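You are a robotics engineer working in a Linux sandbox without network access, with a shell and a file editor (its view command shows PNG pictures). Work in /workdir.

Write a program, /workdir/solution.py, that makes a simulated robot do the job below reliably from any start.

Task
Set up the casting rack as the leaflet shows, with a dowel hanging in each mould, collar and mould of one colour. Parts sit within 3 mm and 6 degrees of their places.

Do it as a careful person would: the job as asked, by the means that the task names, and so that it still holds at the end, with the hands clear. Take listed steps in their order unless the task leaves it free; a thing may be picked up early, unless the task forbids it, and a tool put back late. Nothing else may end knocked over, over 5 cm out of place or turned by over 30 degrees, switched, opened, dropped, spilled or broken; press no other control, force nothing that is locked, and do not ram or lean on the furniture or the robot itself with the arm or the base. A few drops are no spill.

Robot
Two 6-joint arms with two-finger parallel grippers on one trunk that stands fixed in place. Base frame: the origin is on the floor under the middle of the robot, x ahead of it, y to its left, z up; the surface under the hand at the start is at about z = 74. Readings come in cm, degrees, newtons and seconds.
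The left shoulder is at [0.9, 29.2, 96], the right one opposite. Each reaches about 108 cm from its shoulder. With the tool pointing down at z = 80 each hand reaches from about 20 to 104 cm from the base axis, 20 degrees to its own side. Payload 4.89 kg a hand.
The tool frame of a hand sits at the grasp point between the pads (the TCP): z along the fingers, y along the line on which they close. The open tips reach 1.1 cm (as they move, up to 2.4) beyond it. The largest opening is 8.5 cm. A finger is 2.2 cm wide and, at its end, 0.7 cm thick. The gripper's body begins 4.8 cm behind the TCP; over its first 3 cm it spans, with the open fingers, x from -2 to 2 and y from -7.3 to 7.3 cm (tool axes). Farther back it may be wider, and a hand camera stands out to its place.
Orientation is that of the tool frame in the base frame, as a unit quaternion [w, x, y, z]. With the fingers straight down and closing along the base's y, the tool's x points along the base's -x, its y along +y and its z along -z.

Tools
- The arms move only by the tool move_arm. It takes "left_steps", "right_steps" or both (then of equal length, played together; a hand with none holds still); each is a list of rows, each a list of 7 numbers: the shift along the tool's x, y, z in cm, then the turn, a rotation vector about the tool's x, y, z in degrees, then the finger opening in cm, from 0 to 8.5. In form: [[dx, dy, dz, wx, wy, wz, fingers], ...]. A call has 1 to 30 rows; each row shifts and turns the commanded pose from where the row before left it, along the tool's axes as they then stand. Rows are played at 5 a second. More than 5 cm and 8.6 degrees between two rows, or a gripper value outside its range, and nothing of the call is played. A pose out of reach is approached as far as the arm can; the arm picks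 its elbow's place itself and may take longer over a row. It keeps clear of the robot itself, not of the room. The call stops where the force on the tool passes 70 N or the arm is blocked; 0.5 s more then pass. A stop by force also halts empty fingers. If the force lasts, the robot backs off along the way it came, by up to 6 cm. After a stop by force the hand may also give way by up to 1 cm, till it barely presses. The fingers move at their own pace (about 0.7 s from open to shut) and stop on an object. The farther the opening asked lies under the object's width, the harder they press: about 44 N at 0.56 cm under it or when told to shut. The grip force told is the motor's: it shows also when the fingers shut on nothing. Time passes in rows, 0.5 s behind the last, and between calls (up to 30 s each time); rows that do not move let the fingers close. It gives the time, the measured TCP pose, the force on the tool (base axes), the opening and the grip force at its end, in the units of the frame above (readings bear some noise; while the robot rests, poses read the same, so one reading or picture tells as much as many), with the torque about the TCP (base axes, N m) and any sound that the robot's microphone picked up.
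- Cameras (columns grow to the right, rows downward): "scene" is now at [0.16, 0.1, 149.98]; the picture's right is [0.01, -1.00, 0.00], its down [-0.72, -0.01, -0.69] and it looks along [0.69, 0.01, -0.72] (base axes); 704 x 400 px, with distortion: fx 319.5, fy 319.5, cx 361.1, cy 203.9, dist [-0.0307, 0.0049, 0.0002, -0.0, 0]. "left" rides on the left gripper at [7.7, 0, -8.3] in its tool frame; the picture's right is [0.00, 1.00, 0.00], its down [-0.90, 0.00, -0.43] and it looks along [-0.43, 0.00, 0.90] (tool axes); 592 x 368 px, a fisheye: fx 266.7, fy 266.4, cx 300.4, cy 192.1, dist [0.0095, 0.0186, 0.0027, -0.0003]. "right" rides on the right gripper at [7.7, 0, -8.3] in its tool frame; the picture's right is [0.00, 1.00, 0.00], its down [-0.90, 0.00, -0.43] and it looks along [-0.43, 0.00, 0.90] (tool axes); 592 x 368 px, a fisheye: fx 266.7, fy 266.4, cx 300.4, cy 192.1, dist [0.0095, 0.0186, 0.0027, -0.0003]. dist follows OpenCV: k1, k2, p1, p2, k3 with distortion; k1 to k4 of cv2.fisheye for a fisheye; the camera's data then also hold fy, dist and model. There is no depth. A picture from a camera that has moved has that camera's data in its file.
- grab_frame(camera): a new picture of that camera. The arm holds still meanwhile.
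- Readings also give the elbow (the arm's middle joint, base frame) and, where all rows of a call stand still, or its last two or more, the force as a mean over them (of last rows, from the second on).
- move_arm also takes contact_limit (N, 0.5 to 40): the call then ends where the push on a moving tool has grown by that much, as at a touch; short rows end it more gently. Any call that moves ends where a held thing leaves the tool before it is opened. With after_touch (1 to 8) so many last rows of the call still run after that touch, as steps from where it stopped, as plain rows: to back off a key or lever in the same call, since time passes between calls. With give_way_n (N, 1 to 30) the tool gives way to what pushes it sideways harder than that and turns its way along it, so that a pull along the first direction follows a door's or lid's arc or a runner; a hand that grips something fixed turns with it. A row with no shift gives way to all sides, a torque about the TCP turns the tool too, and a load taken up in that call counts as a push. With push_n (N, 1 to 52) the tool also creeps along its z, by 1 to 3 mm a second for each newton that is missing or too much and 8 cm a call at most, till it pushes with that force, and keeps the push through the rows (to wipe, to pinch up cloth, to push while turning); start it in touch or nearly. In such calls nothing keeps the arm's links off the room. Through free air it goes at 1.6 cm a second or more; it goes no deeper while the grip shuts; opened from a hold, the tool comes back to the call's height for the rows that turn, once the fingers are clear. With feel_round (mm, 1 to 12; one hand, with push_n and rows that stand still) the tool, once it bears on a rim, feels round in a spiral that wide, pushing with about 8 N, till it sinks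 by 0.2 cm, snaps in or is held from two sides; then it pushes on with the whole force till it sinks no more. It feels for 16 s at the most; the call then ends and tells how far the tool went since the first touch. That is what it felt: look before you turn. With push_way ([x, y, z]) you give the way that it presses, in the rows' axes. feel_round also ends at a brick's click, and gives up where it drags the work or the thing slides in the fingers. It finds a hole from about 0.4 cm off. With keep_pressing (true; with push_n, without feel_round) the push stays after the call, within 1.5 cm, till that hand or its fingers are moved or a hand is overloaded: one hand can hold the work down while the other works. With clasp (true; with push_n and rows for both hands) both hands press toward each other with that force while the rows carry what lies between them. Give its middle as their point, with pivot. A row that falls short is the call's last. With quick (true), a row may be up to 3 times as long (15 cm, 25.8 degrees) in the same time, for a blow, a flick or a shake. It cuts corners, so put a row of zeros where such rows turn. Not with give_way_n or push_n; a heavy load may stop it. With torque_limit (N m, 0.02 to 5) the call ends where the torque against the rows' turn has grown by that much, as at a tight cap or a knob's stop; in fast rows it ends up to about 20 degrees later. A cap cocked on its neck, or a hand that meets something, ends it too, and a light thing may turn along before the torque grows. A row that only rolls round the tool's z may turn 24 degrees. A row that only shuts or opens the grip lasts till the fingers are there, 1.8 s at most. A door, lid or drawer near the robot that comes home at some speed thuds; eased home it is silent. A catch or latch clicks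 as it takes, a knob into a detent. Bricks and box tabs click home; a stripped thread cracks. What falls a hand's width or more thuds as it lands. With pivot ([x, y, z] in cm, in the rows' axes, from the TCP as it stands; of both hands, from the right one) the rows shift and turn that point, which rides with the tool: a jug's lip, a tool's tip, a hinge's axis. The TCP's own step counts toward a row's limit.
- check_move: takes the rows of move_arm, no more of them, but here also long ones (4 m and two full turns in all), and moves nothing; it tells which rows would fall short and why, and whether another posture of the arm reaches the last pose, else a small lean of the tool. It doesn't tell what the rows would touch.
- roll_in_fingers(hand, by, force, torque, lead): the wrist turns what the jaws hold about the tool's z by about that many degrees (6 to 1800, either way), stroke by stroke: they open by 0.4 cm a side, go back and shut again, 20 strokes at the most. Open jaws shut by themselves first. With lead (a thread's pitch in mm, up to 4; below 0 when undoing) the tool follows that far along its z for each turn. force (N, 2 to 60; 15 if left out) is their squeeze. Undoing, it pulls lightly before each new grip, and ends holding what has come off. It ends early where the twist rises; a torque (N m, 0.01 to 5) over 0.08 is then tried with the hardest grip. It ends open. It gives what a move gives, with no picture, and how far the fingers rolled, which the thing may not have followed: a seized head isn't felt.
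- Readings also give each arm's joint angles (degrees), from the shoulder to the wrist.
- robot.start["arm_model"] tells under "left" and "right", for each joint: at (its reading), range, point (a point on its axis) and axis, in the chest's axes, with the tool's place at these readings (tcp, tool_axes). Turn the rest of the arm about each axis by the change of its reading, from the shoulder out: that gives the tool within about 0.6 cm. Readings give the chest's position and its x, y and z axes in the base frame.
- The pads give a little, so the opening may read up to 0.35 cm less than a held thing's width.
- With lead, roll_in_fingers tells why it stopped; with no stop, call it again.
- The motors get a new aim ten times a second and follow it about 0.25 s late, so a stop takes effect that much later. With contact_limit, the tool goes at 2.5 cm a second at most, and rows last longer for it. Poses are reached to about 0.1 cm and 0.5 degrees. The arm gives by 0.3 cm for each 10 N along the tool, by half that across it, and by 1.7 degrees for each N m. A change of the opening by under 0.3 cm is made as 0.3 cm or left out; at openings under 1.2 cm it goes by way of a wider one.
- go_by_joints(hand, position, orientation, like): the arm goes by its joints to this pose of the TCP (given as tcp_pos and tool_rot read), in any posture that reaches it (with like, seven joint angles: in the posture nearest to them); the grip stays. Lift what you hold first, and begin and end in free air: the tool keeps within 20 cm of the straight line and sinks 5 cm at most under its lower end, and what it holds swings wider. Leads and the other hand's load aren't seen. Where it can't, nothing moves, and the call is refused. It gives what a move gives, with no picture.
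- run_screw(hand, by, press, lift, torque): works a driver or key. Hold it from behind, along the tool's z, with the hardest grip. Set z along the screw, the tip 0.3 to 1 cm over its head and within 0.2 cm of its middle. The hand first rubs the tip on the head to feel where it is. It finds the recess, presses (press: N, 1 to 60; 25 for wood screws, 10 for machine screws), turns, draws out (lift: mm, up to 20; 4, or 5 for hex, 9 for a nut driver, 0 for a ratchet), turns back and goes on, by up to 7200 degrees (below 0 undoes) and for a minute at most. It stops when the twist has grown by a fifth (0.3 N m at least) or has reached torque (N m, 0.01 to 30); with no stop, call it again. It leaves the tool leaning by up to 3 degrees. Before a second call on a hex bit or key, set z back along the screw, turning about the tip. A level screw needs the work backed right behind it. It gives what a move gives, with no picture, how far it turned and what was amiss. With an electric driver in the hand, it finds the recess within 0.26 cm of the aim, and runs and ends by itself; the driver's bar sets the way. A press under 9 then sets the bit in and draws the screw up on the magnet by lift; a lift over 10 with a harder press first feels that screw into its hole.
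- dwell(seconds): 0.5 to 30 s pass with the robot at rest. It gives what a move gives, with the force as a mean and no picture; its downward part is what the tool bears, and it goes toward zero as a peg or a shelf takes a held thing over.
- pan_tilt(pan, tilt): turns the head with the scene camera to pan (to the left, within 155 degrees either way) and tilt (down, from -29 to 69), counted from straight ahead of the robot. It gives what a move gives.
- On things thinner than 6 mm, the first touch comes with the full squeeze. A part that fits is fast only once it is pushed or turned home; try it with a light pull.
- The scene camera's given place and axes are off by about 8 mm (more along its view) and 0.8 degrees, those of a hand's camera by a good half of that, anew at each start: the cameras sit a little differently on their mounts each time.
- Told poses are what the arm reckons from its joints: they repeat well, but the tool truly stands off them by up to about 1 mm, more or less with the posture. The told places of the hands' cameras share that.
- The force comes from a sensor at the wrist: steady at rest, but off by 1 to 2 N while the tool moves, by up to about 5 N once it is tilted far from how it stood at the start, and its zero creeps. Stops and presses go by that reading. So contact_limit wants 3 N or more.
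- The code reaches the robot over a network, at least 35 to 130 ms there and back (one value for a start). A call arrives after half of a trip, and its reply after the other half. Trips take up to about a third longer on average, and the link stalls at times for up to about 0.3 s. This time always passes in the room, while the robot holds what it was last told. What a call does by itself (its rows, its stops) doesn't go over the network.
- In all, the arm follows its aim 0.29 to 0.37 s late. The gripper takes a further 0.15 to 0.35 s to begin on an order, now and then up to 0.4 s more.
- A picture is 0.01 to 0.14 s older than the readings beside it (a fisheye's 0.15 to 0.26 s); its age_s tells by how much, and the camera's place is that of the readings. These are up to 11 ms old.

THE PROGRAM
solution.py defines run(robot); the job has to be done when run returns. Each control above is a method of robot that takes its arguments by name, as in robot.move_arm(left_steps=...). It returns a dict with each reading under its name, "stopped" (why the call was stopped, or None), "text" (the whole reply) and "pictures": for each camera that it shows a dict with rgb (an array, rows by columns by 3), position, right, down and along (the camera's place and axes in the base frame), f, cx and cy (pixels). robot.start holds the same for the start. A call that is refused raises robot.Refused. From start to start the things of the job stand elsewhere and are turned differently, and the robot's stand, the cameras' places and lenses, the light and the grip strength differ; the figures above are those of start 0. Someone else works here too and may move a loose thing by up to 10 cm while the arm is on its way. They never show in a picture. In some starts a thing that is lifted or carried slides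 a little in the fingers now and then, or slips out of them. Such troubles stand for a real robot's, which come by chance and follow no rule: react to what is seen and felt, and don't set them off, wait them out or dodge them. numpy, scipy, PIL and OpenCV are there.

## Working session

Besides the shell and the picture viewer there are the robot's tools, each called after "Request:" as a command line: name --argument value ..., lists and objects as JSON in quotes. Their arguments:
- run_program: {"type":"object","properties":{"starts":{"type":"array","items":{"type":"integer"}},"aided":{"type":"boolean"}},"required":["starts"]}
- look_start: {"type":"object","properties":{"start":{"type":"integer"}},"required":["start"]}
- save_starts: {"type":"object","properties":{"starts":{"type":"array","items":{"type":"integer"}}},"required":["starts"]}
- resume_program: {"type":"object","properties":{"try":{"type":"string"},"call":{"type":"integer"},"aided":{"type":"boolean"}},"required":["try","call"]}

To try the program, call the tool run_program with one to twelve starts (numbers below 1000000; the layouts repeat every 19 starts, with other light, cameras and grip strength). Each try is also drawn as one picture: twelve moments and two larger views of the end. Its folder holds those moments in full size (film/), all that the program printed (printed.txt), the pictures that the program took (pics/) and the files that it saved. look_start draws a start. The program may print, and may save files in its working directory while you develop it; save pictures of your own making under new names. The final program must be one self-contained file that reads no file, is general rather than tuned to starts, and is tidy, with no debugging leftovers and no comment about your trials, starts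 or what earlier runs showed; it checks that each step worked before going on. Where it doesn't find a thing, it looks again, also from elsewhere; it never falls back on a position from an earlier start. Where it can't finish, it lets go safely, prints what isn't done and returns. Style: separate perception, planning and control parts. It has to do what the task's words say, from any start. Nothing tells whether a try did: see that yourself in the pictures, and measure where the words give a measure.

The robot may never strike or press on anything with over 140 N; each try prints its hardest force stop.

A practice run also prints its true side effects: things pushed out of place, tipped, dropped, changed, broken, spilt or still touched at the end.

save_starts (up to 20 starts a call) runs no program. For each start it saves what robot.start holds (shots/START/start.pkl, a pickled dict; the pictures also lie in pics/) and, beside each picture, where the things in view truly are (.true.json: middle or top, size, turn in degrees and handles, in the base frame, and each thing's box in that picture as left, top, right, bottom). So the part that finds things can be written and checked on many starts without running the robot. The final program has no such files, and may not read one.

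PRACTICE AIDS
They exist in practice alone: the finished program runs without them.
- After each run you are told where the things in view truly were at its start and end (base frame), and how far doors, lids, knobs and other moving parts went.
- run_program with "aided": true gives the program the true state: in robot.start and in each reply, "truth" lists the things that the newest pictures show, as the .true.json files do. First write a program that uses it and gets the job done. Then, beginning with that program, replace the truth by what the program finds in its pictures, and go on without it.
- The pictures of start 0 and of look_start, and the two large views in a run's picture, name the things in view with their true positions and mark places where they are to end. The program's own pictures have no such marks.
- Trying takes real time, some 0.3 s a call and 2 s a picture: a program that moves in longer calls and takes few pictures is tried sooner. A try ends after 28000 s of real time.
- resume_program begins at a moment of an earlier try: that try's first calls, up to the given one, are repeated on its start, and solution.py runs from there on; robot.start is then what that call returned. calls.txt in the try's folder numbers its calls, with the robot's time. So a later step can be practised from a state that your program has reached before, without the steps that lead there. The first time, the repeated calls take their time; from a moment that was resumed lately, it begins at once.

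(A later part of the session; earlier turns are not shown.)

```bash
cd /workdir; cat src/35_scene.py
```

```text
# ---------------------------------------------------------------------------
# Perception: what is where
# ---------------------------------------------------------------------------

AREA = (30, -70), (120, 75)
LEANING = np.array([1.0, 1.0, 0, 2.0, 2.0, 0])
SURE = 0.8
FREE = np.array([1.0, 1.0, 1.0, 8.0, 8.0, 8.0])


def usual_rests(shape):
    """The ways in which a part is laid out for the job."""
    if shape is BAR:
        return [resting(BAR, STANDING, lift) for lift in (BAR_REST_TOP, 0)] + [resting(BAR, about(EX, 24))]
    return [resting(shape, STANDING, DOWEL_STAND_FLOOR if shape is DOWEL else 0)]


def lying_attitudes(shape):
    """How a part may lie; one with a collar or a lip lies aslant."""
    aslant = {DOWEL: [about(EY, 86.3)], MOULD: [about(EY, 85)]}
    return {BAR: [ON_EDGE], UPRIGHT: [ON_SIDE, ON_EDGE], **aslant}.get(shape, [ON_SIDE])


def fallen_rests(shape):
    """The ways in which a part may come to lie, on the table or on the base."""
    attitudes = lying_attitudes(shape) + [ON_HEAD] * (shape in (LEVEL, MOULD))
    return ([resting(shape, attitude) for attitude in attitudes]
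            + [resting(shape, attitude, BASE_TOP) for attitude in attitudes + [STANDING]])


def yaws_to_try(shape, rest):
    """The turns about the vertical that make a resting shape look different."""
    if not shape.period and abs(rest.R[2, 2]) > 0.99:
        return np.zeros(1)
    return np.arange(0, 180 if rest.tilt < 1 else 360, 3 if shape is BAR else 12)


def right_way_up(body, views, others):
    """The body, or its twin turned end for end where that is upward or, for a fallen upright, shows the pin."""
    if body.shape in (JACKET, BAR) and body.pose.tilt > 90:
        return body.at(body.pose * Pose(2 * body.shape.middle, ON_HEAD))
    if body.shape is UPRIGHT and not body.standing:
        twin = body.at(body.pose * Pose((0, 0, UPRIGHT_TOP - 0.1), ON_HEAD))
        return max(body, twin, key=lambda upright: pin_glint(upright, views, others))
    return body


def merit(found):
    return (found.edges + 0.5 * found.paint) * convincing(found, 0.45)


class Scene:
    """The base, the parts that are accounted for, and what has to be kept clear of."""

    def __init__(self, base, steps):
        self.base, self.steps = base, steps
        self.parts = []
        self.fixtures = []
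        self.table = None
        self.clutter = None
        self.last_loss = base.middle

    def bodies(self, *left_out):
        return [body for body in [self.base] + self.parts + self.fixtures if body not in left_out]

    def alike(self, shape, colour):
        return [part for part in self.parts if (part.shape, part.colour) == (shape, colour)]

    def loose(self, shape, colour):
        return [part for part in self.alike(shape, colour) if not part.seat]

    def due_seats(self):
        """The empty seats of the first of the leaflet's steps that isn't complete."""
        empty = [[seat for seat in seats if not seat.part] for seats in self.steps]
        return next(filter(None, empty), [])

    def missing(self):
        """The kinds of part of which some aren't accounted for, with their number."""
        counts = [(shape, colour, count - len(self.alike(shape, colour))) for shape, colour, count in KIT]
        return [entry for entry in counts if entry[2] > 0]

    def on_table(self, places, margin=0.0):
        pose, half = self.table
        return (np.abs((places[..., :2] - pose.p[:2]) @ pose.R[:2, :2]) < half - margin).all(-1)

    def behind_rack(self, places):
        along, across, _ = self.base.pose.to_local(places).T
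        return (np.abs(along) < 22) & (across * self.base.pose.R[0, 1] > 1.0)

    def chart_room(self, chart):
        """Finds the table and the leaflet, and fences off the wall behind and the neighbour's table."""
        self.table, leaflet = find_table(chart), find_leaflet(chart, self.base)
        if not self.table or not leaflet:
            return False
        pose, (depth, width) = self.table
        wall = plain("wall", Box((depth + 1.0, -width - 30, 0), (depth + 10, width + 30, 80)))
        neighbour = plain("next table", Box((-depth, -width - 40, -5), (depth, -width - 5, 10)))
        self.fixtures = [leaflet, Body(wall, pose), Body(neighbour, pose)]
        return True

    def chart_clutter(self, chart):
        self.clutter = Clutter(chart, self.on_table(chart.cells), self.bodies())

    def move_rack(self, pose):
        """Notes a new pose of the base; what sits in it goes along."""
        shift = pose * self.base.pose.inverse()
        for body in [self.base] + [part for part in self.parts if part.seat]:
            body.pose = shift * body.pose

    def forget(self, part):
        self.parts.remove(part)
        self.last_loss = part.middle
        if part.seat:
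            part.seat.part = None

    def settle(self):
        """Gives each empty seat the loose part that sits in it, if any."""
        for seat in itertools.chain(*self.steps):
            for part in self.loose(seat.shape, seat.colour):
                if not seat.part and seat.holds(part, self.base):
                    part.seat, seat.part = seat, part

    def search(self, chart, least):
        """Looks for the parts that aren't accounted for: as laid out, in their seats, and as they may have fallen.

        Finds of less than the least merit are passed over.
        """
        for shape, colour, count in self.missing():
            guesses = [(score + 0.15, body) for score, body in self.guesses(chart, shape, colour, count, False)]
            if sum(score > 1.35 for score, _ in guesses) < count:
                astray = self.seat_guesses(chart.views, shape, colour) + (
                    self.dowel_guesses(chart, colour) if shape is DOWEL else self.guesses(chart, shape, colour, count, True))
                guesses += [(score, body) for score, body in astray if self.borne(body)]
            for score, body in sorted(guesses, key=lambda guess: -guess[0]):
                if score > least and count and not self.known(body, chart.views):
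                    log("   merit", body, round(score, 2))  # dev
                    self.parts.append(right_way_up(body, chart.views, self.bodies()))
                    count -= 1
        self.settle()

    def known(self, body, views):
        """Whether a find is only a part that is known already: the views show that one wherever they show this."""
        eyes = [view.pose.p for view in best_views(body, views, (), 4)]
        return any(np.mean([part.hides(2 * body.painted - eye, eye, 0.4) for eye in eyes]) > 0.7
                   for part in self.alike(body.shape, body.colour))

    def seat_guesses(self, views, shape, colour):
        """Bodies fitted in and on the seats for this shape, each with its merit."""
        others, found = self.bodies(), []
        for seat in itertools.chain(*self.steps):
            if seat.shape is shape and not seat.part:
                for share in (0, 0.5, 1):
                    body = Body(shape, (self.base.pose * seat.place).shifted(share * seat.depth * EZ), colour)
                    near = best_views(body, views, others, 4)
                    body = fit(body, near, others, FREE, COARSE if share else FINE)
                    found.append((merit(evidence(body, near, others)), body))
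        return found

    def guesses(self, chart, shape, colour, count, fallen):
        """Bodies fitted at the likeliest spots of a chart, each with its merit. A fallen one may lean on something."""
        others, found = self.bodies(), []
        allowed = self.on_table(chart.cells, -1.0)
        count += 1 + (count > 1) + len(self.alike(shape, colour))
        for rest in usual_rests(shape) + (fallen_rests(shape) if fallen else []):
            yaws = yaws_to_try(shape, rest)
            turns = [0] if len(yaws) == 1 else (-3, -1.5, 0, 1.5, 3) if shape is BAR else np.arange(-16, 17, 4)
            if shape is UPRIGHT and rest.tilt < 1:
                turns = np.arange(-90, 90, 10)
            shown = Body(shape, rest, colour).colour_from(100 * EZ)
            ends = (0, 180) if 45 < rest.tilt < 135 and shape in (LEVEL, MOULD) else (0,)
            for pose, end in itertools.product(chart.spots(shape, shown, rest, yaws, allowed, count), ends):
                body = Body(shape, pose, colour)
                views = best_views(body, chart.views, others, 4 if fallen or shape is BAR else 3)
                poses = [turned(body, end + angle) for angle in turns]
                body = scan(body, poses, shift_grid(EX, EY, 1.2, 0.2), views, others)
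                leaning = [COARSE, WIDE] if fallen and self.gap_round(body) < 2.0 else [COARSE] * (shape is BAR)
                fits = [fit(body, views, others, FREE, reaches) for reaches in leaning]
                for body in fits or [fit(body, views, others, LEANING if shape is DOWEL else ON_TABLE)]:
                    if self.has_room(body):
                        found.append((merit(evidence(body, views, others)), body))
        return found

    def dowel_guesses(self, chart, colour):
        """Dowels fitted wherever a collar shows, however they lie or lean, each with its merit."""
        others, found = self.bodies(), []
        for collar in chart.knobs(colour, 0.8, np.arange(0.9, 15, 0.6), self.on_table(chart.cells, -1.0), 14):
            views = [view for view in chart.views if view.shows(collar[None], self.parts + [self.base])[0]]
            for body in dowels_from(collar, colour, views, 2) if views else ():
                near = best_views(body, chart.views, others, 4)
                body = fit(body, near, others, FREE, COARSE)
                if self.has_room(body):
                    found.append((merit(evidence(body, near, others)), body))
        return found

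    def has_room(self, body):
        """Whether a body could be there: over the table, and neither inside another nor floating high."""
        skin = body.skin
        clear = all(other.distance(skin).min() > -0.8 for other in self.bodies())
        return clear and -0.5 < skin[:, 2].min() - TABLE_Z < PIN_TOP + 1

    def gap_round(self, body):
        """How far a body is from the nearest thing other than the table."""
        things = self.bodies() + ([self.clutter] if self.clutter else [])
        return min(thing.distance(body.skin).min() for thing in things)

    def borne(self, body):
        """Whether a body has something under it to rest on."""
        return min(body.skin[:, 2].min() - TABLE_Z, self.gap_round(body)) < 0.5

    def sighting(self, body, view, reach=1.0):
        """The body as this view shows it, if it is within reach of where it was believed to be; else None."""
        others = self.bodies(body)
        spread = LEANING if body.shape is DOWEL and body.standing else ON_TABLE
        seen = fit(body, [view], others, spread)
        found = evidence(seen, [view], others)
        if found.edges < SURE and reach:
            turns = np.arange(-2, 3) * 6 / body.shape.radius if body.shape.period or not body.standing else [0]
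            shifted = scan(body, [turned(body, angle) for angle in turns], shift_grid(EX, EY, reach, 0.1),
                           [view], others, 0.1)
            shifted = fit(shifted, [view], others, spread)
            better = evidence(shifted, [view], others)
            if better.edges > found.edges + 0.05:
                seen, found = shifted, better
        return seen if convincing(found) and (reach or found.edges > SURE - 0.05 and found.count > 40) else None

    def base_anew(self, views):
        """The base as these views show it, wherever that is; else None."""
        rough = find_base(Chart(views, *AREA))
        if not rough:
            return None
        others = [part for part in self.parts if not part.seat]
        base = scan(rough, [turned(rough, angle) for angle in range(-3, 4)], shift_grid(EX, EY, 2.0, 0.2), views, others)
        base = fit(base, views, others, ON_TABLE, COARSE)
        return base if evidence(base, views, others).edges > SURE - 0.1 else None

    def unseated(self, views):
        """The parts that these views no longer show in their seats. A jacket is told by the mould that hides it."""
        amiss = []
        for part in [part for part in self.parts if part.shape is not JACKET]:
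            others = self.bodies(part)
            seen = fit(part, views, others, LEANING if part.shape is DOWEL else ON_TABLE)
            found = evidence(seen, views, others)
            log("   inspect", part, np.round(found, 2), (seen.middle - (self.base.pose * part.seat.place).to_world(part.shape.middle)).round(2), round(seen.pose.tilt, 1))  # dev
            if found.count >= 40 and not (convincing(found) and part.seat.holds(seen, self.base)):
                amiss.append(part)
        return amiss

    def gone(self, views):
        """The loose parts whose place these views show bare."""
        absent = []
        for part in self.parts:
            near = [view for view in views if np.linalg.norm(part.middle - view.pose.p) < 36]
            if near and not part.seat:
                found = np.concatenate([view.materials(part.painted, self.bodies(part)) for view in near])
                bare = (found == MATERIALS.index("table")).sum()
                if bare > max(3, 0.4 * (found != MATERIALS.index("unseen")).sum()):
                    if not any(self.sighting(part, view) for view in near):
                        absent.append(part)
        return absent

    def held(self, part, view, grip):
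        """The part as this view shows it between the fingers, where it was last held by this grip; else None.

        One view tells distance poorly, so its foot is taken to be as high as before unless it has clearly slid.
        A mould is soft, and is as narrow as the fingers make it.
        """
        others = self.bodies(part)
        expected = part.at(view.tool * grip.inverse())
        if part.shape is MOULD and view.opening < MOULD_WIDTH - 0.2:
            expected.strain = (1 - view.opening / MOULD_WIDTH) * np.outer(grip.R[:, 1], grip.R[:, 1])
        pads = view.tool * Pose((0, 0, fingertip(view.opening) - PAD_DEPTH))
        hanging = part.shape is DOWEL and expected.pose.tilt < 35
        if hanging:
            expected = swung_to_band(expected, view, pads)
        ray = pads.to_local(view.pose.p)
        sight_line = pads * Pose(R=about(EY, np.degrees(np.arctan2(-ray[0], -ray[2]))))
        lean = 1.0 if part.shape is DOWEL or not expected.standing else 0.2
        firm = fit(expected, [view], others, (0.05, 0.1, 0.15, 0.4, lean, 0.4), FINE, sight_line)
        swung = fit(expected, [view], others, (0.05, 0.1, 0.15, 0.4, 3.0, 0.4), COARSE, sight_line)
        span = 60 / part.shape.radius + 6
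        scanned = scan(expected, swings(expected, pads, np.linspace(-span, span, 25)),
                       shift_grid(pads.R[:, 0], pads.R[:, 2], 1.5, 0.1), [view], others, 0.1)
        slid = [fit(body, [view], others, (0.4, 0.15, 0.4, 1.5, 4.0, 1.0), reaches, pads)
                for body, reaches in ((swung, COARSE), (scanned, FINE))]
        candidates = [firm, swung] + slid
        scores = np.array([evidence(body, [view], others).edges for body in candidates]) + (0.07, 0.03, 0, 0)
        log("   scores", scores.round(2))  # dev
        seen = candidates[scores.argmax()]
        aside = sight_line.to_local(seen.pose.to_world(expected.pose.to_local(pads.p)))[0]
        rise, bearing = seen.pose.p[2] - expected.pose.p[2], seen.pose.p - view.pose.p
        if abs(aside) < 0.12 and abs(rise) < 0.3:
            seen.pose = seen.pose.shifted(-rise * unit(bearing) / min(unit(bearing)[2], -0.5))
        if hanging:
            seen = swung_to_band(seen, view, pads)
        return seen if scores.max() > 0.5 else None
```

```bash
cd /workdir; sed -n 1,330p src/40_planning.py
```

```text
# ---------------------------------------------------------------------------
# Planning: the arm and the room it needs
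# ---------------------------------------------------------------------------

SIDES = {"left": 1, "right": -1}
SHOULDER = np.array([6.0, 42.0, 96.0])
ARM_SPAN, ARM_OFFSET, KNUCKLE, WRIST_TO_TCP = 81.7, 13.4, 10.0, 24.2
JOINT_RADIUS, FOREARM_RADIUS, FLANGE_RADIUS = 6.3, 4.8, 4.2
ROLL_LIMIT, LEAN_LIMIT, TILT_LIMIT, LEEWAY = 165.0, 55.0, 56.0, 12.0
POINTING_DOWN = np.diag([-1.0, 1.0, -1.0])
ROW_SHIFT, ROW_TURN = 3.0, 7.0
GENTLE_ROW, GUARDED_ROW = 0.12, 0.5
TRAVEL_HEIGHT, SEARCH_HEIGHT, PARTING = 13.5, 19.0, 2.0
CARRY_HEIGHT, HIGHEST_CARRY, CARRY_CELL, CARRY_ROW, CLIMB = 1.0, 22.0, 2.5, 1.8, 3.0
MOST_OUTLOOKS = 18
LEAST_ROOM, AMPLE_ROOM, WIDE_BERTH = 0.5, 1.2, 1.8
EASY_REACH = np.array([62.0, 20.0, TABLE_Z])

PALM_POINTS = np.vstack([solid.surface(1.6) for solid in (
    Box((6.3, -1.8, -12.0), (9.8, 1.8, -8.3)), Box((-5.7, -1.6, -12.0), (-3.2, 1.6, -8.5)),
    Box((-1.9, -1.5, -4.9), (1.9, 1.5, -4.8)), Rod(3.7, -12.0, -9.5))])


def tool_attitude(yaw=0.0, pitch=0.0, roll=0.0):
    """The tool's axes: at zero it points down with the camera toward the robot; pitch swings the fingers ahead."""
    return about(EZ, yaw) @ about(EY, -pitch) @ about(EX, roll) @ POINTING_DOWN


def tool_pose(x, y, height, yaw=0.0, pitch=0.0):
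    return Pose((x, y, TABLE_Z + height), tool_attitude(yaw, pitch))


def hand_points(opening):
    """Points on the fingers, and points on the rest of the hand, in the tool frame."""
    solids, corners = finger_solids(opening), link_outline(opening)
    fingers = np.vstack([solid.surface(0.8) for solid in solids[0::4] + solids[1::4]])
    links = [(x, side * y, z) for a, b in zip(corners, corners[1:]) for y, z in np.linspace(a, b, 5)[1:]
             for side in (-1, 1) for x in (-1.8, 0, 1.8)]
    return fingers, np.vstack([links, PALM_POINTS])


def carried(points, tools):
    """Points of the tool frame for each of several tool poses."""
    return np.array([tool.to_world(points) for tool in tools])


class Postures:
    """How an arm stands for each of several tool poses."""

    def __init__(self, hand, tools):
        side, axes = SIDES[hand], np.array([tool.R for tool in tools])
        x, y, z = axes.transpose(2, 0, 1)
        wrist = np.array([tool.p for tool in tools]) - WRIST_TO_TCP * z
        shoulder = SHOULDER * (1, side, 1)
        flat = (wrist - shoulder)[:, :2]
        heading = np.arctan2(flat[:, 1], flat[:, 0]) + side * np.arcsin(ARM_OFFSET / np.hypot(*flat.T).clip(20))
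        across = np.stack([-np.sin(heading), np.cos(heading), 0 * heading], 1)
        link = unit(np.cross(z, across))
        knuckle = wrist - KNUCKLE * link
        forearm_end = knuckle + side * ARM_OFFSET * across
        span = np.linalg.norm(forearm_end - shoulder, axis=1)
        elbow = (forearm_end + shoulder) / 2 + np.sqrt((ARM_SPAN ** 2 - span ** 2).clip(0))[:, None] / 2 * EZ
        self.slack = ARM_SPAN - span
        self.roll = np.degrees(np.arctan2((link * y).sum(1), -(link * x).sum(1)))
        self.unwound_yaw = np.degrees(heading) - self.roll
        lean = np.degrees(np.arcsin((across * z).sum(1)))
        excess = np.max([np.abs(self.roll) - ROLL_LIMIT, np.abs(lean) - LEAN_LIMIT,
                         np.degrees(np.arccos(-z[:, 2].clip(-1, 1))) - TILT_LIMIT - 8], axis=0)
        self.possible = (self.slack > 0.3) & (span > 25) & (excess < LEEWAY)
        self.easy = self.possible & (self.slack > 0.8) & (excess < 0)
        forearm = unit(elbow - forearm_end)
        self.balls = np.stack([wrist, knuckle, (knuckle + forearm_end) / 2, forearm_end, forearm_end + 8 * forearm,
                               forearm_end + 16 * forearm, wrist + 6 * z, wrist + 10 * z], 1)
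        self.radii = np.repeat([JOINT_RADIUS, FOREARM_RADIUS, FLANGE_RADIUS], [4, 2, 2])


def gaps(points, bodies, reach=3.0):
    """Each point's distance from the nearest of the bodies, as far as reach."""
    flat = points.reshape(-1, 3)
    nearest = np.full(len(flat), reach)
    low, high = flat.min(0), flat.max(0)
    for body in bodies:
        skin = body.skin
        near_low, near_high = skin.min(0) - reach - 0.2, skin.max(0) + reach + 0.2
        if (near_low < high).all() and (near_high > low).all():
            near = ((flat > near_low) & (flat < near_high)).all(1)
            nearest[near] = np.minimum(nearest[near], body.distance(flat[near]))
    return nearest.reshape(points.shape[:-1])


def arm_room(postures, bodies):
    """For each posture the least distance of the wrist and forearm from the table and the bodies."""
    nearest = np.minimum(gaps(postures.balls, bodies, 12.0), postures.balls[..., 2] - TABLE_Z)
    return (nearest - postures.radii).min(1)


def crowding(room, needed, ample):
    """A cost that is nil with ample room, grows as it dwindles, and is infinite below what is needed."""
    return np.where(room < needed, np.inf, (1 - (room - needed) / (ample - needed)).clip(0) ** 2)


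def upward(tool):
    """The way in which the pads slide off a part as steeply as they can."""
    return unit(EZ - tool.R[2, 1] * tool.R[:, 1])


def risen(tool, height):
    """The pose of a hand that has left a part by this much: first off it, then straight up."""
    return tool.shifted(min(height, PARTING) * upward(tool) + max(height - PARTING, 0) * EZ)


# ---------------------------------------------------------------------------
# Planning: grips
# ---------------------------------------------------------------------------

# The ways to hold each part: the jaws' turn about its axis, its width there, how low on it the pads may reach from
# its top, the height at which they take it from the side (either is None if they can't), and what speaks against it.
# With a roll, the jaws take a lying part by its top and its foot. short is how far the pads stop before its middle.
Hold = namedtuple("Hold", "turn width floor waist handicap roll short", defaults=[0.0, 0, 0.0])


def end_holds(angle, height, short):
    return [Hold(angle, height, 0.0, None, 1.0, roll, short) for roll in (-90, 90)]


HOLDS = {
    LEVEL: [Hold(0, 2.8, 0.8, 0.9)] + end_holds(90, 1.8, 0.4),
    JACKET: [Hold(0, 4.95, 1.4, 1.75)] + end_holds(90, JACKET_TOP, 0.4),
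    MOULD: [Hold(0, MOULD_WIDTH, 3.7, 4.0)] + end_holds(90, MOULD_WIDTH, 0.4),
    UPRIGHT: [Hold(0, 3.6, 7.0, 6.0), Hold(90, 1.8, 7.0, 6.0), Hold(90, 1.8, None, 5.0, 2.0, short=1.5)]
    + [Hold(angle, 0.8, UPRIGHT_TOP + 0.25, UPRIGHT_TOP + 1.35, 4.0) for angle in range(0, 180, 15)],
    BAR: [Hold(0, 3.0, 0.2, 0.7)] + end_holds(0, BAR_TOP, 0.9) + end_holds(0, BAR_TOP, 1.7),
    DOWEL: [Hold(0, 1.78, 9.45, 10.0), Hold(0, 0.6, None, 6.5, 1.0), Hold(0, 0.6, None, 2.5, 1.0)],
}
APPROACH_MARGINS = 2.0, 1.1, 0.6
RELEASE_MARGIN = 0.9
PAD_OVER_TABLE, LEAST_BITE = 0.15, 0.2

# grip is the tool's pose in the part's frame; the part is set down turned by twist about its own axis, and is
# let go shortfall above its place where the pads reach too low on it to go all the way.
Transfer = namedtuple("Transfer", "cost hand part width opening grip twist shortfall")


def pad_corners(width):
    tip = fingertip(width)
    return np.array([(i * PAD_WIDTH / 2, j * (width / 2 + 0.8), tip) for i in (-1, 1) for j in (-1, 1)])


def basic_grip(hold, pitch, offset):
    """The tool's pose in a part's frame with the pads on its axis, as low as the hold allows."""
    c, s = np.cos(np.radians(pitch)), abs(np.sin(np.radians(pitch)))
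    height = hold.floor + PAD_DEPTH * c + PAD_WIDTH / 2 * s if abs(pitch) <= TILT_LIMIT else hold.waist
    pads = Pose((offset, 0, height), tool_attitude(hold.turn, pitch))
    if hold.roll:
        pads = Pose((offset, 0, hold.width / 2), tool_attitude(hold.turn + pitch, 0, hold.roll))
    return pads * Pose((0, 0, PAD_DEPTH - fingertip(hold.width) - hold.short))


def basic_grips(shape):
    """Each hold of a shape with each pitch and place that keeps the fingers off the rest of it, and its handicap."""
    pitches = sorted(np.arange(-140, 141, 10.0) if shape is not BAR else (-20, -10, 0, 10, 20), key=abs)
    offsets = (0, -1.7, 1.7, -3.4, 3.4) if shape is BAR else (0,)
    fingers = {hold: hand_points(hold.width + 0.3)[0] for hold in HOLDS[shape]}
    for pitch, hold, offset in itertools.product(pitches, HOLDS[shape], offsets):
        if (hold.floor if abs(pitch) <= TILT_LIMIT else hold.waist) is not None:
            grip = basic_grip(hold, pitch, offset)
            if shape.distance(grip.to_world(fingers[hold])).min() > 0:
                yield hold, pitch, grip, hold.handicap + hold.short + 0.3 * abs(offset) + 0.5 * (pitch < 0)


def closed_grip(transfer, tool):
    """The grip that results at this tool pose: the jaws centre and square the part, and leave the rest as it was."""
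    pads = Pose((0, 0, fingertip(transfer.width) - PAD_DEPTH))
    planned = transfer.grip * pads
    step = planned.step_to(transfer.part.pose.inverse() * tool * pads)
    return planned.nudged(step * (1, 0, 1, 0, 1, 0)) * pads.inverse()


def twists(shape, pose):
    """The turns about its own axis that leave a part looking the same; for a lying one, nearly level jaws."""
    if shape.period:
        return np.arange(0, 360, shape.period)
    level = np.degrees(np.arctan2(pose.R[2, 1], pose.R[2, 0]))
    if abs(pose.R[2, 2]) > 0.98:
        return np.arange(0, 360, 15) - pose.yaw
    return level + np.add.outer((0, 180), (0, -6, 6, -12, 12)).ravel()


def grips_from_above(shape, pose, grip):
    """Each twist that brings a grip to a part from above with fairly level jaws, and the grip so twisted."""
    options = [(twist, Pose.flat(0, 0, 0, twist) * grip) for twist in twists(shape, pose)]
    return [(twist, twisted) for twist, twisted in options
            if angle_between(pose.R @ twisted.R[:, 2], -EZ) <= TILT_LIMIT and abs(pose.R[2] @ twisted.R[:, 1]) < 0.6]


def bite(grip, width):
    """How far the pads reach past the axis of a part that they take from the side."""
    return (grip.to_world(pad_corners(width))[:, :2] @ unit(grip.R[:2, 2])).max()


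def off_the_table(pose, grip, width, opening):
    """The grip, drawn back as far as is needed to keep the fingertips over the table."""
    tool = pose * grip
    lack = TABLE_Z + PAD_OVER_TABLE - tool.to_world(np.vstack([pad_corners(width), pad_corners(opening)]))[:, 2].min()
    if lack <= 0:
        return grip
    sideways = np.hypot(*pose.R[:2, 2]) * (pose.R[:, 2] @ tool.R[:, 2] < -0.5)
    return pose.inverse() * tool.shifted(lack * (upward(tool) / upward(tool)[2] - 0.6 * sideways * pose.R[:, 2]))


class Planner:
    """Chooses hands, grips and paths for a scene. tried holds the stances that have led to nothing of late."""

    def __init__(self, scene):
        self.scene = scene
        self.tried = []

    def hand_costs(self, body, tools, opening, others, supports):
        """How tight it is for the hand at each of these poses round a body, and on the way up from there.

        The fingers may skim the body's supports.
        """
        fingers, rest = hand_points(opening)
        costs = np.zeros(len(tools))
        for heights, every in (([0.0], 1), (np.arange(PARTING, TRAVEL_HEIGHT, PARTING), 2)):
            open_yet = np.flatnonzero(np.isfinite(costs))
            if not len(open_yet):
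                break
            poses = [risen(tools[k], height) for k in open_yet for height in heights]
            tips, palm = [carried(points, poses).reshape(len(open_yet), -1, 3) for points in (fingers[::every ** 2], rest[::every])]
            palm_room = np.minimum(gaps(palm, others + supports), palm[..., 2] - TABLE_Z).min(1)
            clutter_room = self.scene.clutter.distance(np.hstack([tips, palm])).min(1)
            costs[open_yet] = np.maximum(costs[open_yet], (
                3 * crowding(gaps(tips, others).min(1), 0.2, 1.2) + 3 * crowding(palm_room, 0.6, 2.5)
                + crowding(gaps(palm, [body]).min(1), 0.3, 1.0) + 4 * (1 - clutter_room).clip(0, 2) ** 2
                + np.where(gaps(tips, supports).min(1) < 0.0, np.inf, 0)))
        return costs

    def attempts(self, hand, tool):
        """How often a stance like this one has been tried."""
        steps = [tool.step_to(other) for other_hand, other in self.tried if other_hand == hand]
        return sum(np.linalg.norm(step[:3]) < 2.5 and np.linalg.norm(step[3:]) < 25 for step in steps)

    def arm_costs(self, hand, tools, rise):
        """How hard it is for an arm to be at each of these poses and to rise from there, and its wrist's roll."""
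        postures = Postures(hand, tools)
        raised = Postures(hand, [tool.shifted(rise * EZ) for tool in tools])
        room = arm_room(postures, self.scene.bodies())
        costs = (3 * crowding(np.minimum(postures.slack, raised.slack), 0.8, 5.0) + 3 * crowding(room, 1.0, 4.0)
                 + (postures.roll / 180) ** 2 + [self.attempts(hand, tool) for tool in tools])
        return np.where(postures.easy & raised.easy, costs, np.inf), postures.roll

    def stances(self, body, grip, width, opening, others, supports):
        """The ways to stand round a body with a grip: twist, the grip so twisted, and cost and roll for each hand."""
        options = [(twist, off_the_table(body.pose, twisted, width, opening))
                   for twist, twisted in grips_from_above(body.shape, body.pose, grip)]
        if not body.shape.period and abs(body.pose.R[2, 2]) < 0.5:
            options = [option for option in options if bite(option[1], width) > LEAST_BITE]
        if not options:
            return [], {}
        tools = [body.pose * grip for _, grip in options]
        rise = TRAVEL_HEIGHT + (0 if body.standing else body.shape.skin[:, 2].max())
        arms = {hand: self.arm_costs(hand, tools, rise) for hand in HANDS}
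        costs = np.array([(angle_between(tool.R[:, 2], -EZ) / 30) ** 2 + 10 * abs(tool.R[2, 1]) * (not body.standing)
                          for tool in tools])
        useful = np.flatnonzero(np.isfinite(np.minimum(*[cost for cost, _ in arms.values()])))
        if len(useful):
            costs[useful] += self.hand_costs(body, [tools[k] for k in useful], opening, others, supports)
        return options, {hand: (cost + costs, roll) for hand, (cost, roll) in arms.items()}

    def transfer(self, part, start, target, supports=()):
        """The best way to bring a part from a start pose to a target pose with one grip, or None."""
        scene, shape, lying, placed = self.scene, part.shape, part.at(start), part.at(target)
        supports = [scene.base] + list(supports)
        others = scene.bodies(part, *supports)
        if gaps(placed.skin, [body for body in others if not body.seat]).min() < 0.2:
            return None
        under = [body for body in supports + others if body.distance(lying.skin).min() < 0.3]
        around = scene.bodies(part, *under)
        best = None
        for hold, pitch, grip, handicap in basic_grips(shape):
            if (best and best.cost < handicap + 2 * (pitch / 30) ** 2 * (lying.standing and placed.standing)
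                    or not grips_from_above(shape, target, grip)):
                continue
            for extra, margin in enumerate(APPROACH_MARGINS):
                takes, take_costs = self.stances(lying, grip, hold.width, hold.width + margin, around, under)
                if takes and any(np.isfinite(take_costs[hand][0]).any() for hand in HANDS):
                    break
            else:
                continue
            lowest = min((taken.to_world(pad_corners(hold.width))[:, 2]).min() for _, taken in takes)
            shortfall = max(0.0, hold.floor - lowest) if placed.standing else 0.0
            raised = placed.at(target.shifted(shortfall * EZ))
            puts, put_costs = self.stances(raised, grip, hold.width, hold.width + RELEASE_MARGIN, others, supports)
            for hand in HANDS if puts else ():
                (take, take_roll), (put, put_roll) = take_costs[hand], put_costs[hand]
                costs = take[:, None] + put + np.abs(take_roll[:, None] - put_roll) / 180 + handicap + 2 * extra
                i, j = np.unravel_index(costs.argmin(), costs.shape)
                if costs[i, j] < (best.cost if best else np.inf):
                    best = Transfer(costs[i, j], hand, part, hold.width, hold.width + margin, takes[i][1],
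                                    puts[j][0] - takes[i][0], shortfall)
        return best

    def seating(self, part, start, seat):
        return self.transfer(part, start, seat.target(self.scene.base), [support.part for support in seat.supports])

    def next_move(self, seats):
        """The place and the transfer to go on with, or None. Nothing is fetched from under the bar or the dowels."""
        scene = self.scene
        if seats[0].shape not in (LEVEL, DOWEL) and any(part.seat for part in scene.parts if part.shape in (BAR, DOWEL)):
            return None
        ready = [seat for seat in seats if all(support.part for support in seat.supports)]
        return next(filter(None, self.moves(ready[::-1] if seats[0].shape in (JACKET, UPRIGHT) else ready)), None)

    def moves(self, seats):
        """The ways to go on with these seats, best first; those that don't work are None.

        Parts go straight to their seats if they can, but a fallen dowel is fetched before the others hang in the way.
        Else what lies in the way is moved aside, or else a part is set down anew for a better grip.
        """
        scene = self.scene
        wanted = {part: seat for seat in seats[::-1] for part in scene.loose(seat.shape, seat.colour)}
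        for part, seat in wanted.items():
            if part.shape is DOWEL and not part.standing:
                yield self.direct([part], seat) or self.set_down(part, seat)
        for seat in seats:
            yield self.direct(scene.loose(seat.shape, seat.colour), seat)
        if wanted:
            places = np.vstack([(scene.base.pose * seat.place).to_world(seat.shape.skin) for seat in seats])
            strays = [part for part in scene.parts if not part.seat and part.distance(places).min() < 3.0]
```

```bash
cd /workdir; sed -n 331,600p src/40_planning.py; cat src/50_control.py
```

```text
            for part in dict.fromkeys(strays + list(wanted)):
                yield self.set_down(part, wanted.get(part))

    def direct(self, parts, seat):
        """The seat and the best transfer of one of these parts to it, or None."""
        transfers = list(filter(None, [self.seating(part, part.pose, seat) for part in parts]))
        return (seat, min(transfers, key=lambda transfer: transfer.cost)) if transfers else None

    def set_down(self, part, seat):
        """A spot for a part and the transfer to it, or None. Spots from which it can go on to the seat come first."""
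        moves = []
        for spot in self.free_spots(part):
            transfer = self.transfer(part, part.pose, spot.pose)
            if transfer:
                onward = seat and self.seating(part, spot.pose, seat)
                moves.append((transfer.cost + (onward.cost if onward else 100), spot, transfer))
        return min(moves, key=lambda move: move[0])[1:] if moves else None

    def free_spots(self, part):
        """Places on the table where a part has room, on either side of the robot: standing, then lying.

        A bar isn't left on edge, but leaning so far that it falls flat.
        """
        scene, shape = self.scene, part.shape
        cells = shift_grid(EX, EY, 40, 2) + scene.table[0].p
        cells = cells[scene.on_table(cells, 5.0)]
        attitudes = [(STANDING, np.arange(0, 180, 45) if shape.period else [0])] * (shape is not DOWEL)
        lying = [about(EX, roll) for roll in (-55, 55)] if shape is BAR else lying_attitudes(shape)
        attitudes += [(attitude, np.arange(0, 360, 45)) for attitude in lying]
        for attitude, yaws in attitudes:
            for yaw, side in itertools.product(yaws, SIDES.values()):
                rest = Pose(R=about(EZ, yaw)) * resting(shape, attitude)
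                points = cells[:, None] + rest.to_world(shape.skin[::len(shape.skin) // 24])
                room = np.minimum(gaps(points, scene.bodies(part), 9.0), scene.clutter.distance(points)).min(1)
                worth = room - 0.1 * np.linalg.norm(cells - EASY_REACH * (1, side, 1), axis=1)
                fits = (room > 1.0) & scene.on_table(points, 5.0).all(1) & (side * cells[:, 1] > -5)
                if fits.any():
                    yield Spot(rest.shifted(cells[np.where(fits, worth, -np.inf).argmax()]))

    def unloading(self, hand, load):
        """A spot for a held part and the twist to set it down with, or None."""
        part = load.part
        for spot in itertools.chain(filter(None, [load.origin]), self.free_spots(part)):
            options, costs = self.stances(part.at(spot.pose), load.grip, load.width, load.width + RELEASE_MARGIN,
                                          self.scene.bodies(part, self.scene.base), [self.scene.base])
            if options and np.isfinite(costs[hand][0]).any():
                return spot, options[costs[hand][0].argmin()][0]
        return None

    # -----------------------------------------------------------------------
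    # Paths
    # -----------------------------------------------------------------------

    def roomy(self, hand, tools):
        """Those of these poses that the open hand takes with ease."""
        postures, bodies = Postures(hand, tools), self.scene.bodies()
        points = carried(np.vstack(hand_points(WIDEST))[::3], tools)
        room = np.minimum(gaps(points, bodies).min(1), arm_room(postures, bodies))
        return list(itertools.compress(tools, postures.easy & (postures.slack > 2) & (room > 2)))

    def viewpoint(self, hand, wish):
        """A pose near the wished one, drawn toward the robot as far as reach and room demand, or None."""
        return next(iter(self.roomy(hand, [wish.shifted(-back * EX) for back in range(0, 30, 2)])), None)

    def outlooks(self, place):
        """Hands and poses from which to search the table, so that each shows what the earlier ones showed least."""
        scene, bodies = self.scene, self.scene.bodies()
        points, spots = [shift_grid(EX, EY, 60, spacing) + scene.table[0].p + EZ for spacing in (2.5, 6)]
        points, spots = points[scene.on_table(points)], spots[scene.on_table(spots, -4.0)]
        points[scene.base.distance(points) < 0] += BASE_TOP * EZ
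        points = points[gaps(points, bodies) > 0]
        worth = np.exp(-np.linalg.norm((points - place)[:, :2], axis=1) / 8) + 0.01
        stances = [(hand, tool) for hand, side in SIDES.items() for tool in self.roomy(hand, [
            tool_pose(x, y, SEARCH_HEIGHT, yaw, pitch)
            for x, y, _ in spots if side * y > -6 for yaw in range(-80, 81, 40) for pitch in (0, 20)])]
        clear = np.array([clearness(tool, points, bodies) for _, tool in stances])
        eyes = np.array([(tool * CAMERA_MOUNT).p for _, tool in stances])
        for _ in range(MOST_OUTLOOKS if stances else 0):
            best = (clear @ worth).argmax()
            yield stances[best]
            worth *= 1 - 0.6 * clear[best]
            clear[np.linalg.norm(eyes - eyes[best], axis=1) < 9] *= 0.3

    def route(self, hand, start, goal, opening, load):
        """Tool poses from start to goal as legs: straight up, across at one height, and straight down; or None.

        An empty hand crosses above all the parts. A loaded one crosses as low as is clear, and stays at that height.
        """
        points, bodies = moving_points(opening, load), self.scene.bodies(load and load.part)
        ends = [waypoint(hand, pose) for pose in (start, goal)]
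        best, least = None, np.inf
        for detour, vias in enumerate(detours(*ends)):
            level = [end * (1, 1, 0, 1, 1, 1) for end in [ends[0]] + vias + [ends[1]]]
            across = sweep(level)
            cloud = carried(points, across)
            lowest = TABLE_Z + (CARRY_HEIGHT if load else TRAVEL_HEIGHT) - cloud[..., 2].min()
            usual = max(lowest, start.p[2], goal.p[2])
            lower = [] if load else np.r_[np.arange(usual - 2, lowest, -2.0), lowest]
            for height in np.r_[usual, lower, usual + 1:TABLE_Z + 42]:
                cost = max(height, usual) + 4 * min(detour, 1) + 0.1 * detour
                if cost >= least:
                    break
                tools = [tool.shifted(height * EZ) for tool in across]
                room = self.room(hand, tools, points, bodies, AMPLE_ROOM).min()
                cost += 100 * (AMPLE_ROOM - room)
                if room > LEAST_ROOM and cost < least:
                    best, least = tools, cost
        return best and [straight(start, best[0]), best[1:], [] if load else straight(best[-1], goal)]

    def room(self, hand, tools, points, bodies, reach):
        """How much room these points of the tool have at each pose, as far as reach, if the arm can go there."""
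        postures, cloud = Postures(hand, tools), carried(points, tools)
        room = np.minimum(gaps(cloud, bodies, reach), self.scene.clutter.distance(cloud)).min(1)
        return np.where(postures.possible & (arm_room(postures, bodies) > 1.0), room, -np.inf)

    def lowest_clear(self, hand, tools, points, bodies, margins):
        """For each pose the least height of the TCP that leaves it its margin, and the gap under the load then."""
        floors = np.array([TABLE_Z + tool.p[2] - tool.to_world(points)[:, 2].min() for tool in tools])
        lifts = np.full(len(tools), np.inf)
        for lift in np.arange(CARRY_HEIGHT, HIGHEST_CARRY):
            tight = np.flatnonzero(np.isinf(lifts))
            if len(tight):
                raised = [Pose((*tools[k].p[:2], floors[k] + lift), tools[k].R) for k in tight]
                lifts[tight[self.room(hand, raised, points, bodies, 2 * WIDE_BERTH) > margins[tight]]] = lift
        return floors + lifts, lifts

    def low_route(self, hand, start, goal, opening, load):
        """A route for a held part that hugs the table, so that a part that slips doesn't fall far; or None.

        It goes round things rather than over them, and shuns the table's edges and the gap behind the rack.
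        """
        scene = self.scene
        points, bodies = moving_points(opening, load), scene.bodies(load.part)
        ends = np.array([waypoint(hand, pose) for pose in (start, goal)])
        least = np.clip(self.room(hand, [start.shifted(8 * EZ)], points, bodies, AMPLE_ROOM)[0] - 0.1, -0.3, LEAST_ROOM)

        def distances(places):
            return np.linalg.norm(places[:, None, :2] - ends[:, :2], axis=2) + 1e-6

        def heights(tools, berth):
            margins = np.minimum(berth, least + 0.3 * distances(np.array([tool.p for tool in tools])).min(1))
            return self.lowest_clear(hand, tools, points, bodies, margins)

        cells = shift_grid(EX, EY, 60, CARRY_CELL) + scene.table[0].p
        cells = cells[scene.on_table(cells)]
        shares = distances(cells)[:, :1] / distances(cells).sum(1, keepdims=True)
        stops = np.vstack([ends, np.c_[cells, ends[0, 3:] + shares * (ends[1] - ends[0])[3:]]])
        lifts = heights([pose_at(stop) for stop in stops], WIDE_BERTH)[1]
        awkward = ~scene.on_table(stops, 2 + load.part.shape.radius) | scene.behind_rack(stops[:, :3])
        walk = cheapest_walk(stops[:, :2], 0.6 * lifts + 2 * (lifts > CARRY_HEIGHT) + 3 * awkward, 1.5 * CARRY_CELL)
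        if not walk:
            return None
        across = sweep(smoothed(stops[walk] * (1, 1, 0, 1, 1, 1)), CARRY_ROW)
        needed = heights(across, AMPLE_ROOM)[0]
        needed[[0, -1]] = np.maximum(needed[[0, -1]], ends[:, 2])
        apart = np.abs(np.subtract.outer(*[np.arange(len(across))] * 2))
        profile = (needed - CLIMB * (apart - 1).clip(0)).max(1)
        if not np.isfinite(profile).all():
            return None
        tools = [Pose((*tool.p[:2], height), tool.R) for tool, height in zip(across, profile)]
        if self.room(hand, tools, points, bodies, AMPLE_ROOM).min() < least:
            return None
        return [straight(start, tools[0], CARRY_ROW), tools[1:],
                straight(tools[-1], tools[-1].shifted((needed[-1] - profile[-1]) * EZ), CARRY_ROW)]


def moving_points(opening, load):
    """Points on a hand and on what it holds, in the tool frame."""
    held = [load.grip.to_local(load.part.shape.skin)] if load else []
    return np.vstack([points[::3] for points in hand_points(opening)] + held)


def cheapest_walk(places, tolls, stride):
    """The indices of the places on the cheapest way from the first to the second, or None."""
    lengths = np.linalg.norm(places[:, None] - places, axis=2) + 1e-3
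    costs = np.where(lengths < stride, lengths * (tolls[:, None] + tolls), np.inf)
    totals, onward = dijkstra(costs, indices=1, return_predecessors=True)
    walk = [0]
    while np.isfinite(totals[0]) and walk[-1] != 1:
        walk.append(onward[walk[-1]])
    return walk if len(walk) > 1 else None


def smoothed(waypoints):
    """The waypoints with their corners rounded off."""
    return np.vstack([waypoints[0], (waypoints[:-2] + 2 * waypoints[1:-1] + waypoints[2:]) / 4, waypoints[-1]])


def clearness(tool, points, bodies):
    """How well a hand's camera would show each point from this pose, beside the fingers and past the bodies."""
    camera = tool * CAMERA_MOUNT
    right, down, along = camera.to_local(points).T
    shown = (np.abs(right) < along) & (down > -0.6 * along) & (down < 0.1 * along)
    for body in bodies:
        shown[shown] = ~body.hides(points[shown], camera.p, 0.5)
    return shown * np.minimum(1, (28 / np.linalg.norm(points - camera.p, axis=1)) ** 2)


def waypoint(hand, pose):
    """A tool pose as place, yaw, pitch and roll, with the yaw wound as the wrist is."""
    yaw, pitch, roll = Rotation.from_matrix(pose.R @ POINTING_DOWN).as_euler("ZYX", degrees=True)
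    unwound = Postures(hand, [pose]).unwound_yaw[0]
    return np.r_[pose.p, unwound + wrap(yaw - unwound), -pitch, roll]


def detours(a, b):
    """Lists of waypoints to go by: none, then ever nearer to the robot, where there is room to turn."""
    yield []
    for x in np.r_[min(a[0], b[0]) - np.array([0, 6, 14]), 55]:
        yield [np.r_[x, ((a + b) / 2)[1:]]]
        yield [np.r_[x, a[1:]], np.r_[x, b[1:]]]


def pose_at(waypoint):
    return Pose(waypoint[:3], tool_attitude(*waypoint[3:]))


def sweep(waypoints, shift=ROW_SHIFT):
    """Tool poses through these waypoints, a row apart."""
    rows = [waypoints[0]]
    for a, b in zip(waypoints, waypoints[1:]):
        count = int(np.ceil(max(np.linalg.norm((b - a)[:3]) / shift, np.abs(b - a)[3:].sum() / ROW_TURN, 1)))
        rows += list(np.linspace(a, b, count + 1)[1:])
    return [pose_at(row) for row in rows]


def straight(a, b, shift=ROW_SHIFT):
    """Tool poses from a (left out) to b, no more than this shift apart."""
    step = a.step_to(b)
    count = int(np.ceil(max(np.linalg.norm(step[:3]) / shift, np.linalg.norm(step[3:]) / ROW_TURN) - 1e-6))
    return [a.nudged(step * k / count) for k in range(1, count + 1)]


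def descent(top, bottom):
    """Tool poses from just over a rim to just under a floor, slow where either may be met."""
    height = top.p[2] - bottom.p[2]
    if height < 1.7:
        return straight(top, bottom, GENTLE_ROW)
    entered, near = top.shifted(-0.8 * EZ), bottom.shifted(0.8 * EZ)
    return straight(top, entered, GENTLE_ROW) + straight(entered, near, GUARDED_ROW) + straight(near, bottom, GENTLE_ROW)
# ---------------------------------------------------------------------------
# Control: one arm
# ---------------------------------------------------------------------------

MOST_ROWS = 30
TOUCH, PRESS = 5.0, 16.0
SQUEEZE, EMPTY = 1.2, 0.2
SETTLING = 0.3


class Setback(Exception):
    """A step didn't go as planned; the job looks again and goes on."""


class Load:
    """A part in a hand: its width there, the tool's pose in its frame, and where it was taken from."""

    def __init__(self, part, width, grip):
        self.part, self.width, self.grip = part, width, grip
        self.origin = Spot(part.pose, STAND_TOP - DOWEL_STAND_FLOOR)
        self.tries = 0


class Arm:
    """Moves one hand and takes its pictures. aim is the pose that the hand was last told to take."""

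    def __init__(self, robot, hand):
        self.robot, self.hand = robot, hand
        self.camera = Camera()
        self.load = self.dropped = None
        self.note(robot.start)
        self.aim, self.asked = self.pose, min(self.opening, WIDEST)

    def note(self, reply):
        w, x, y, z = reply[self.hand + "_tool_rot"]
        self.pose = Pose(reply[self.hand + "_tcp_pos"], Rotation.from_quat([x, y, z, w]).as_matrix())
        self.opening = reply[self.hand + "_grip_width"]
        self.force = np.array(reply[self.hand + "_force"])  # dev

    def play(self, poses, touch):
        """Plays poses as the rows of one call. Returns whether the hand got to the last one."""
        rows = [a.step_to(b).tolist() + [float(self.asked)] for a, b in zip([self.aim] + poses, poses)]
        try:
            reply = self.robot.move_arm(**{self.hand + "_steps": rows}, **({"contact_limit": touch} if touch else {}))
        except self.robot.Refused as refusal:
            raise Setback(f"a move was refused ({refusal})") from refusal
        self.note(reply)
        arrived = not reply["stopped"] and np.linalg.norm(self.pose.p - poses[-1].p) < 1.0
        if not arrived and "force on the tool changed" not in str(reply["stopped"]): log("   stop", self.hand, (reply["stopped"] or reply["text"])[:110], self.force, (self.pose.p - poses[-1].p).round(2))  # dev
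        self.aim = poses[-1] if arrived else self.pose
        if self.load:
            part = self.load.part
            part.pose = self.aim * self.load.grip.inverse()
            if self.opening < self.asked + EMPTY:
                self.load, self.dropped = None, part
                raise Setback(f"the {part} slipped out of the fingers")
        return arrived

    def follow(self, poses, touch=None):
        """Follows poses, with touch ending at a push of that size. Returns whether the hand went all the way."""
        return all(self.play(poses[first:first + MOST_ROWS], touch) for first in range(0, len(poses), MOST_ROWS))

    def move(self, poses, touch=None):
        if not self.follow(poses, touch):
            raise Setback(f"the {self.hand} arm was stopped on its way")

    def lower(self, poses, touch):
        """Follows poses that end straight downward, until a touch. The aim stays on that line, though the arm gives."""
        if not self.follow(poses, touch):
            offset = self.pose.p - poses[-1].p
            if np.hypot(*offset[:2]) < 0.4:
                self.aim = poses[-1].shifted(offset[2] * EZ)

    def open(self, opening, then=()):
        """Sets the fingers' opening, and then follows these poses."""
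        self.load, self.asked = None, min(opening, WIDEST)
        self.move([self.aim] * 2 + list(then))

    def close_on(self, width, soft):
        """Shuts the fingers on a part of this width, which gives if it is soft. Returns whether they hold it."""
        self.asked = max(0.0, width - SQUEEZE)
        self.follow([self.aim] * 2)
        log("   grip", width, self.opening, self.force)  # dev
        return (-0.9 if soft else -0.5) < self.opening - width < 0.3

    def look(self):
        time.sleep(SETTLING)
        picture = self.robot.grab_frame(camera=self.hand)["pictures"][self.hand]
        view = View(picture, self.camera, self.opening)
        self.aim = view.tool
        return view
```

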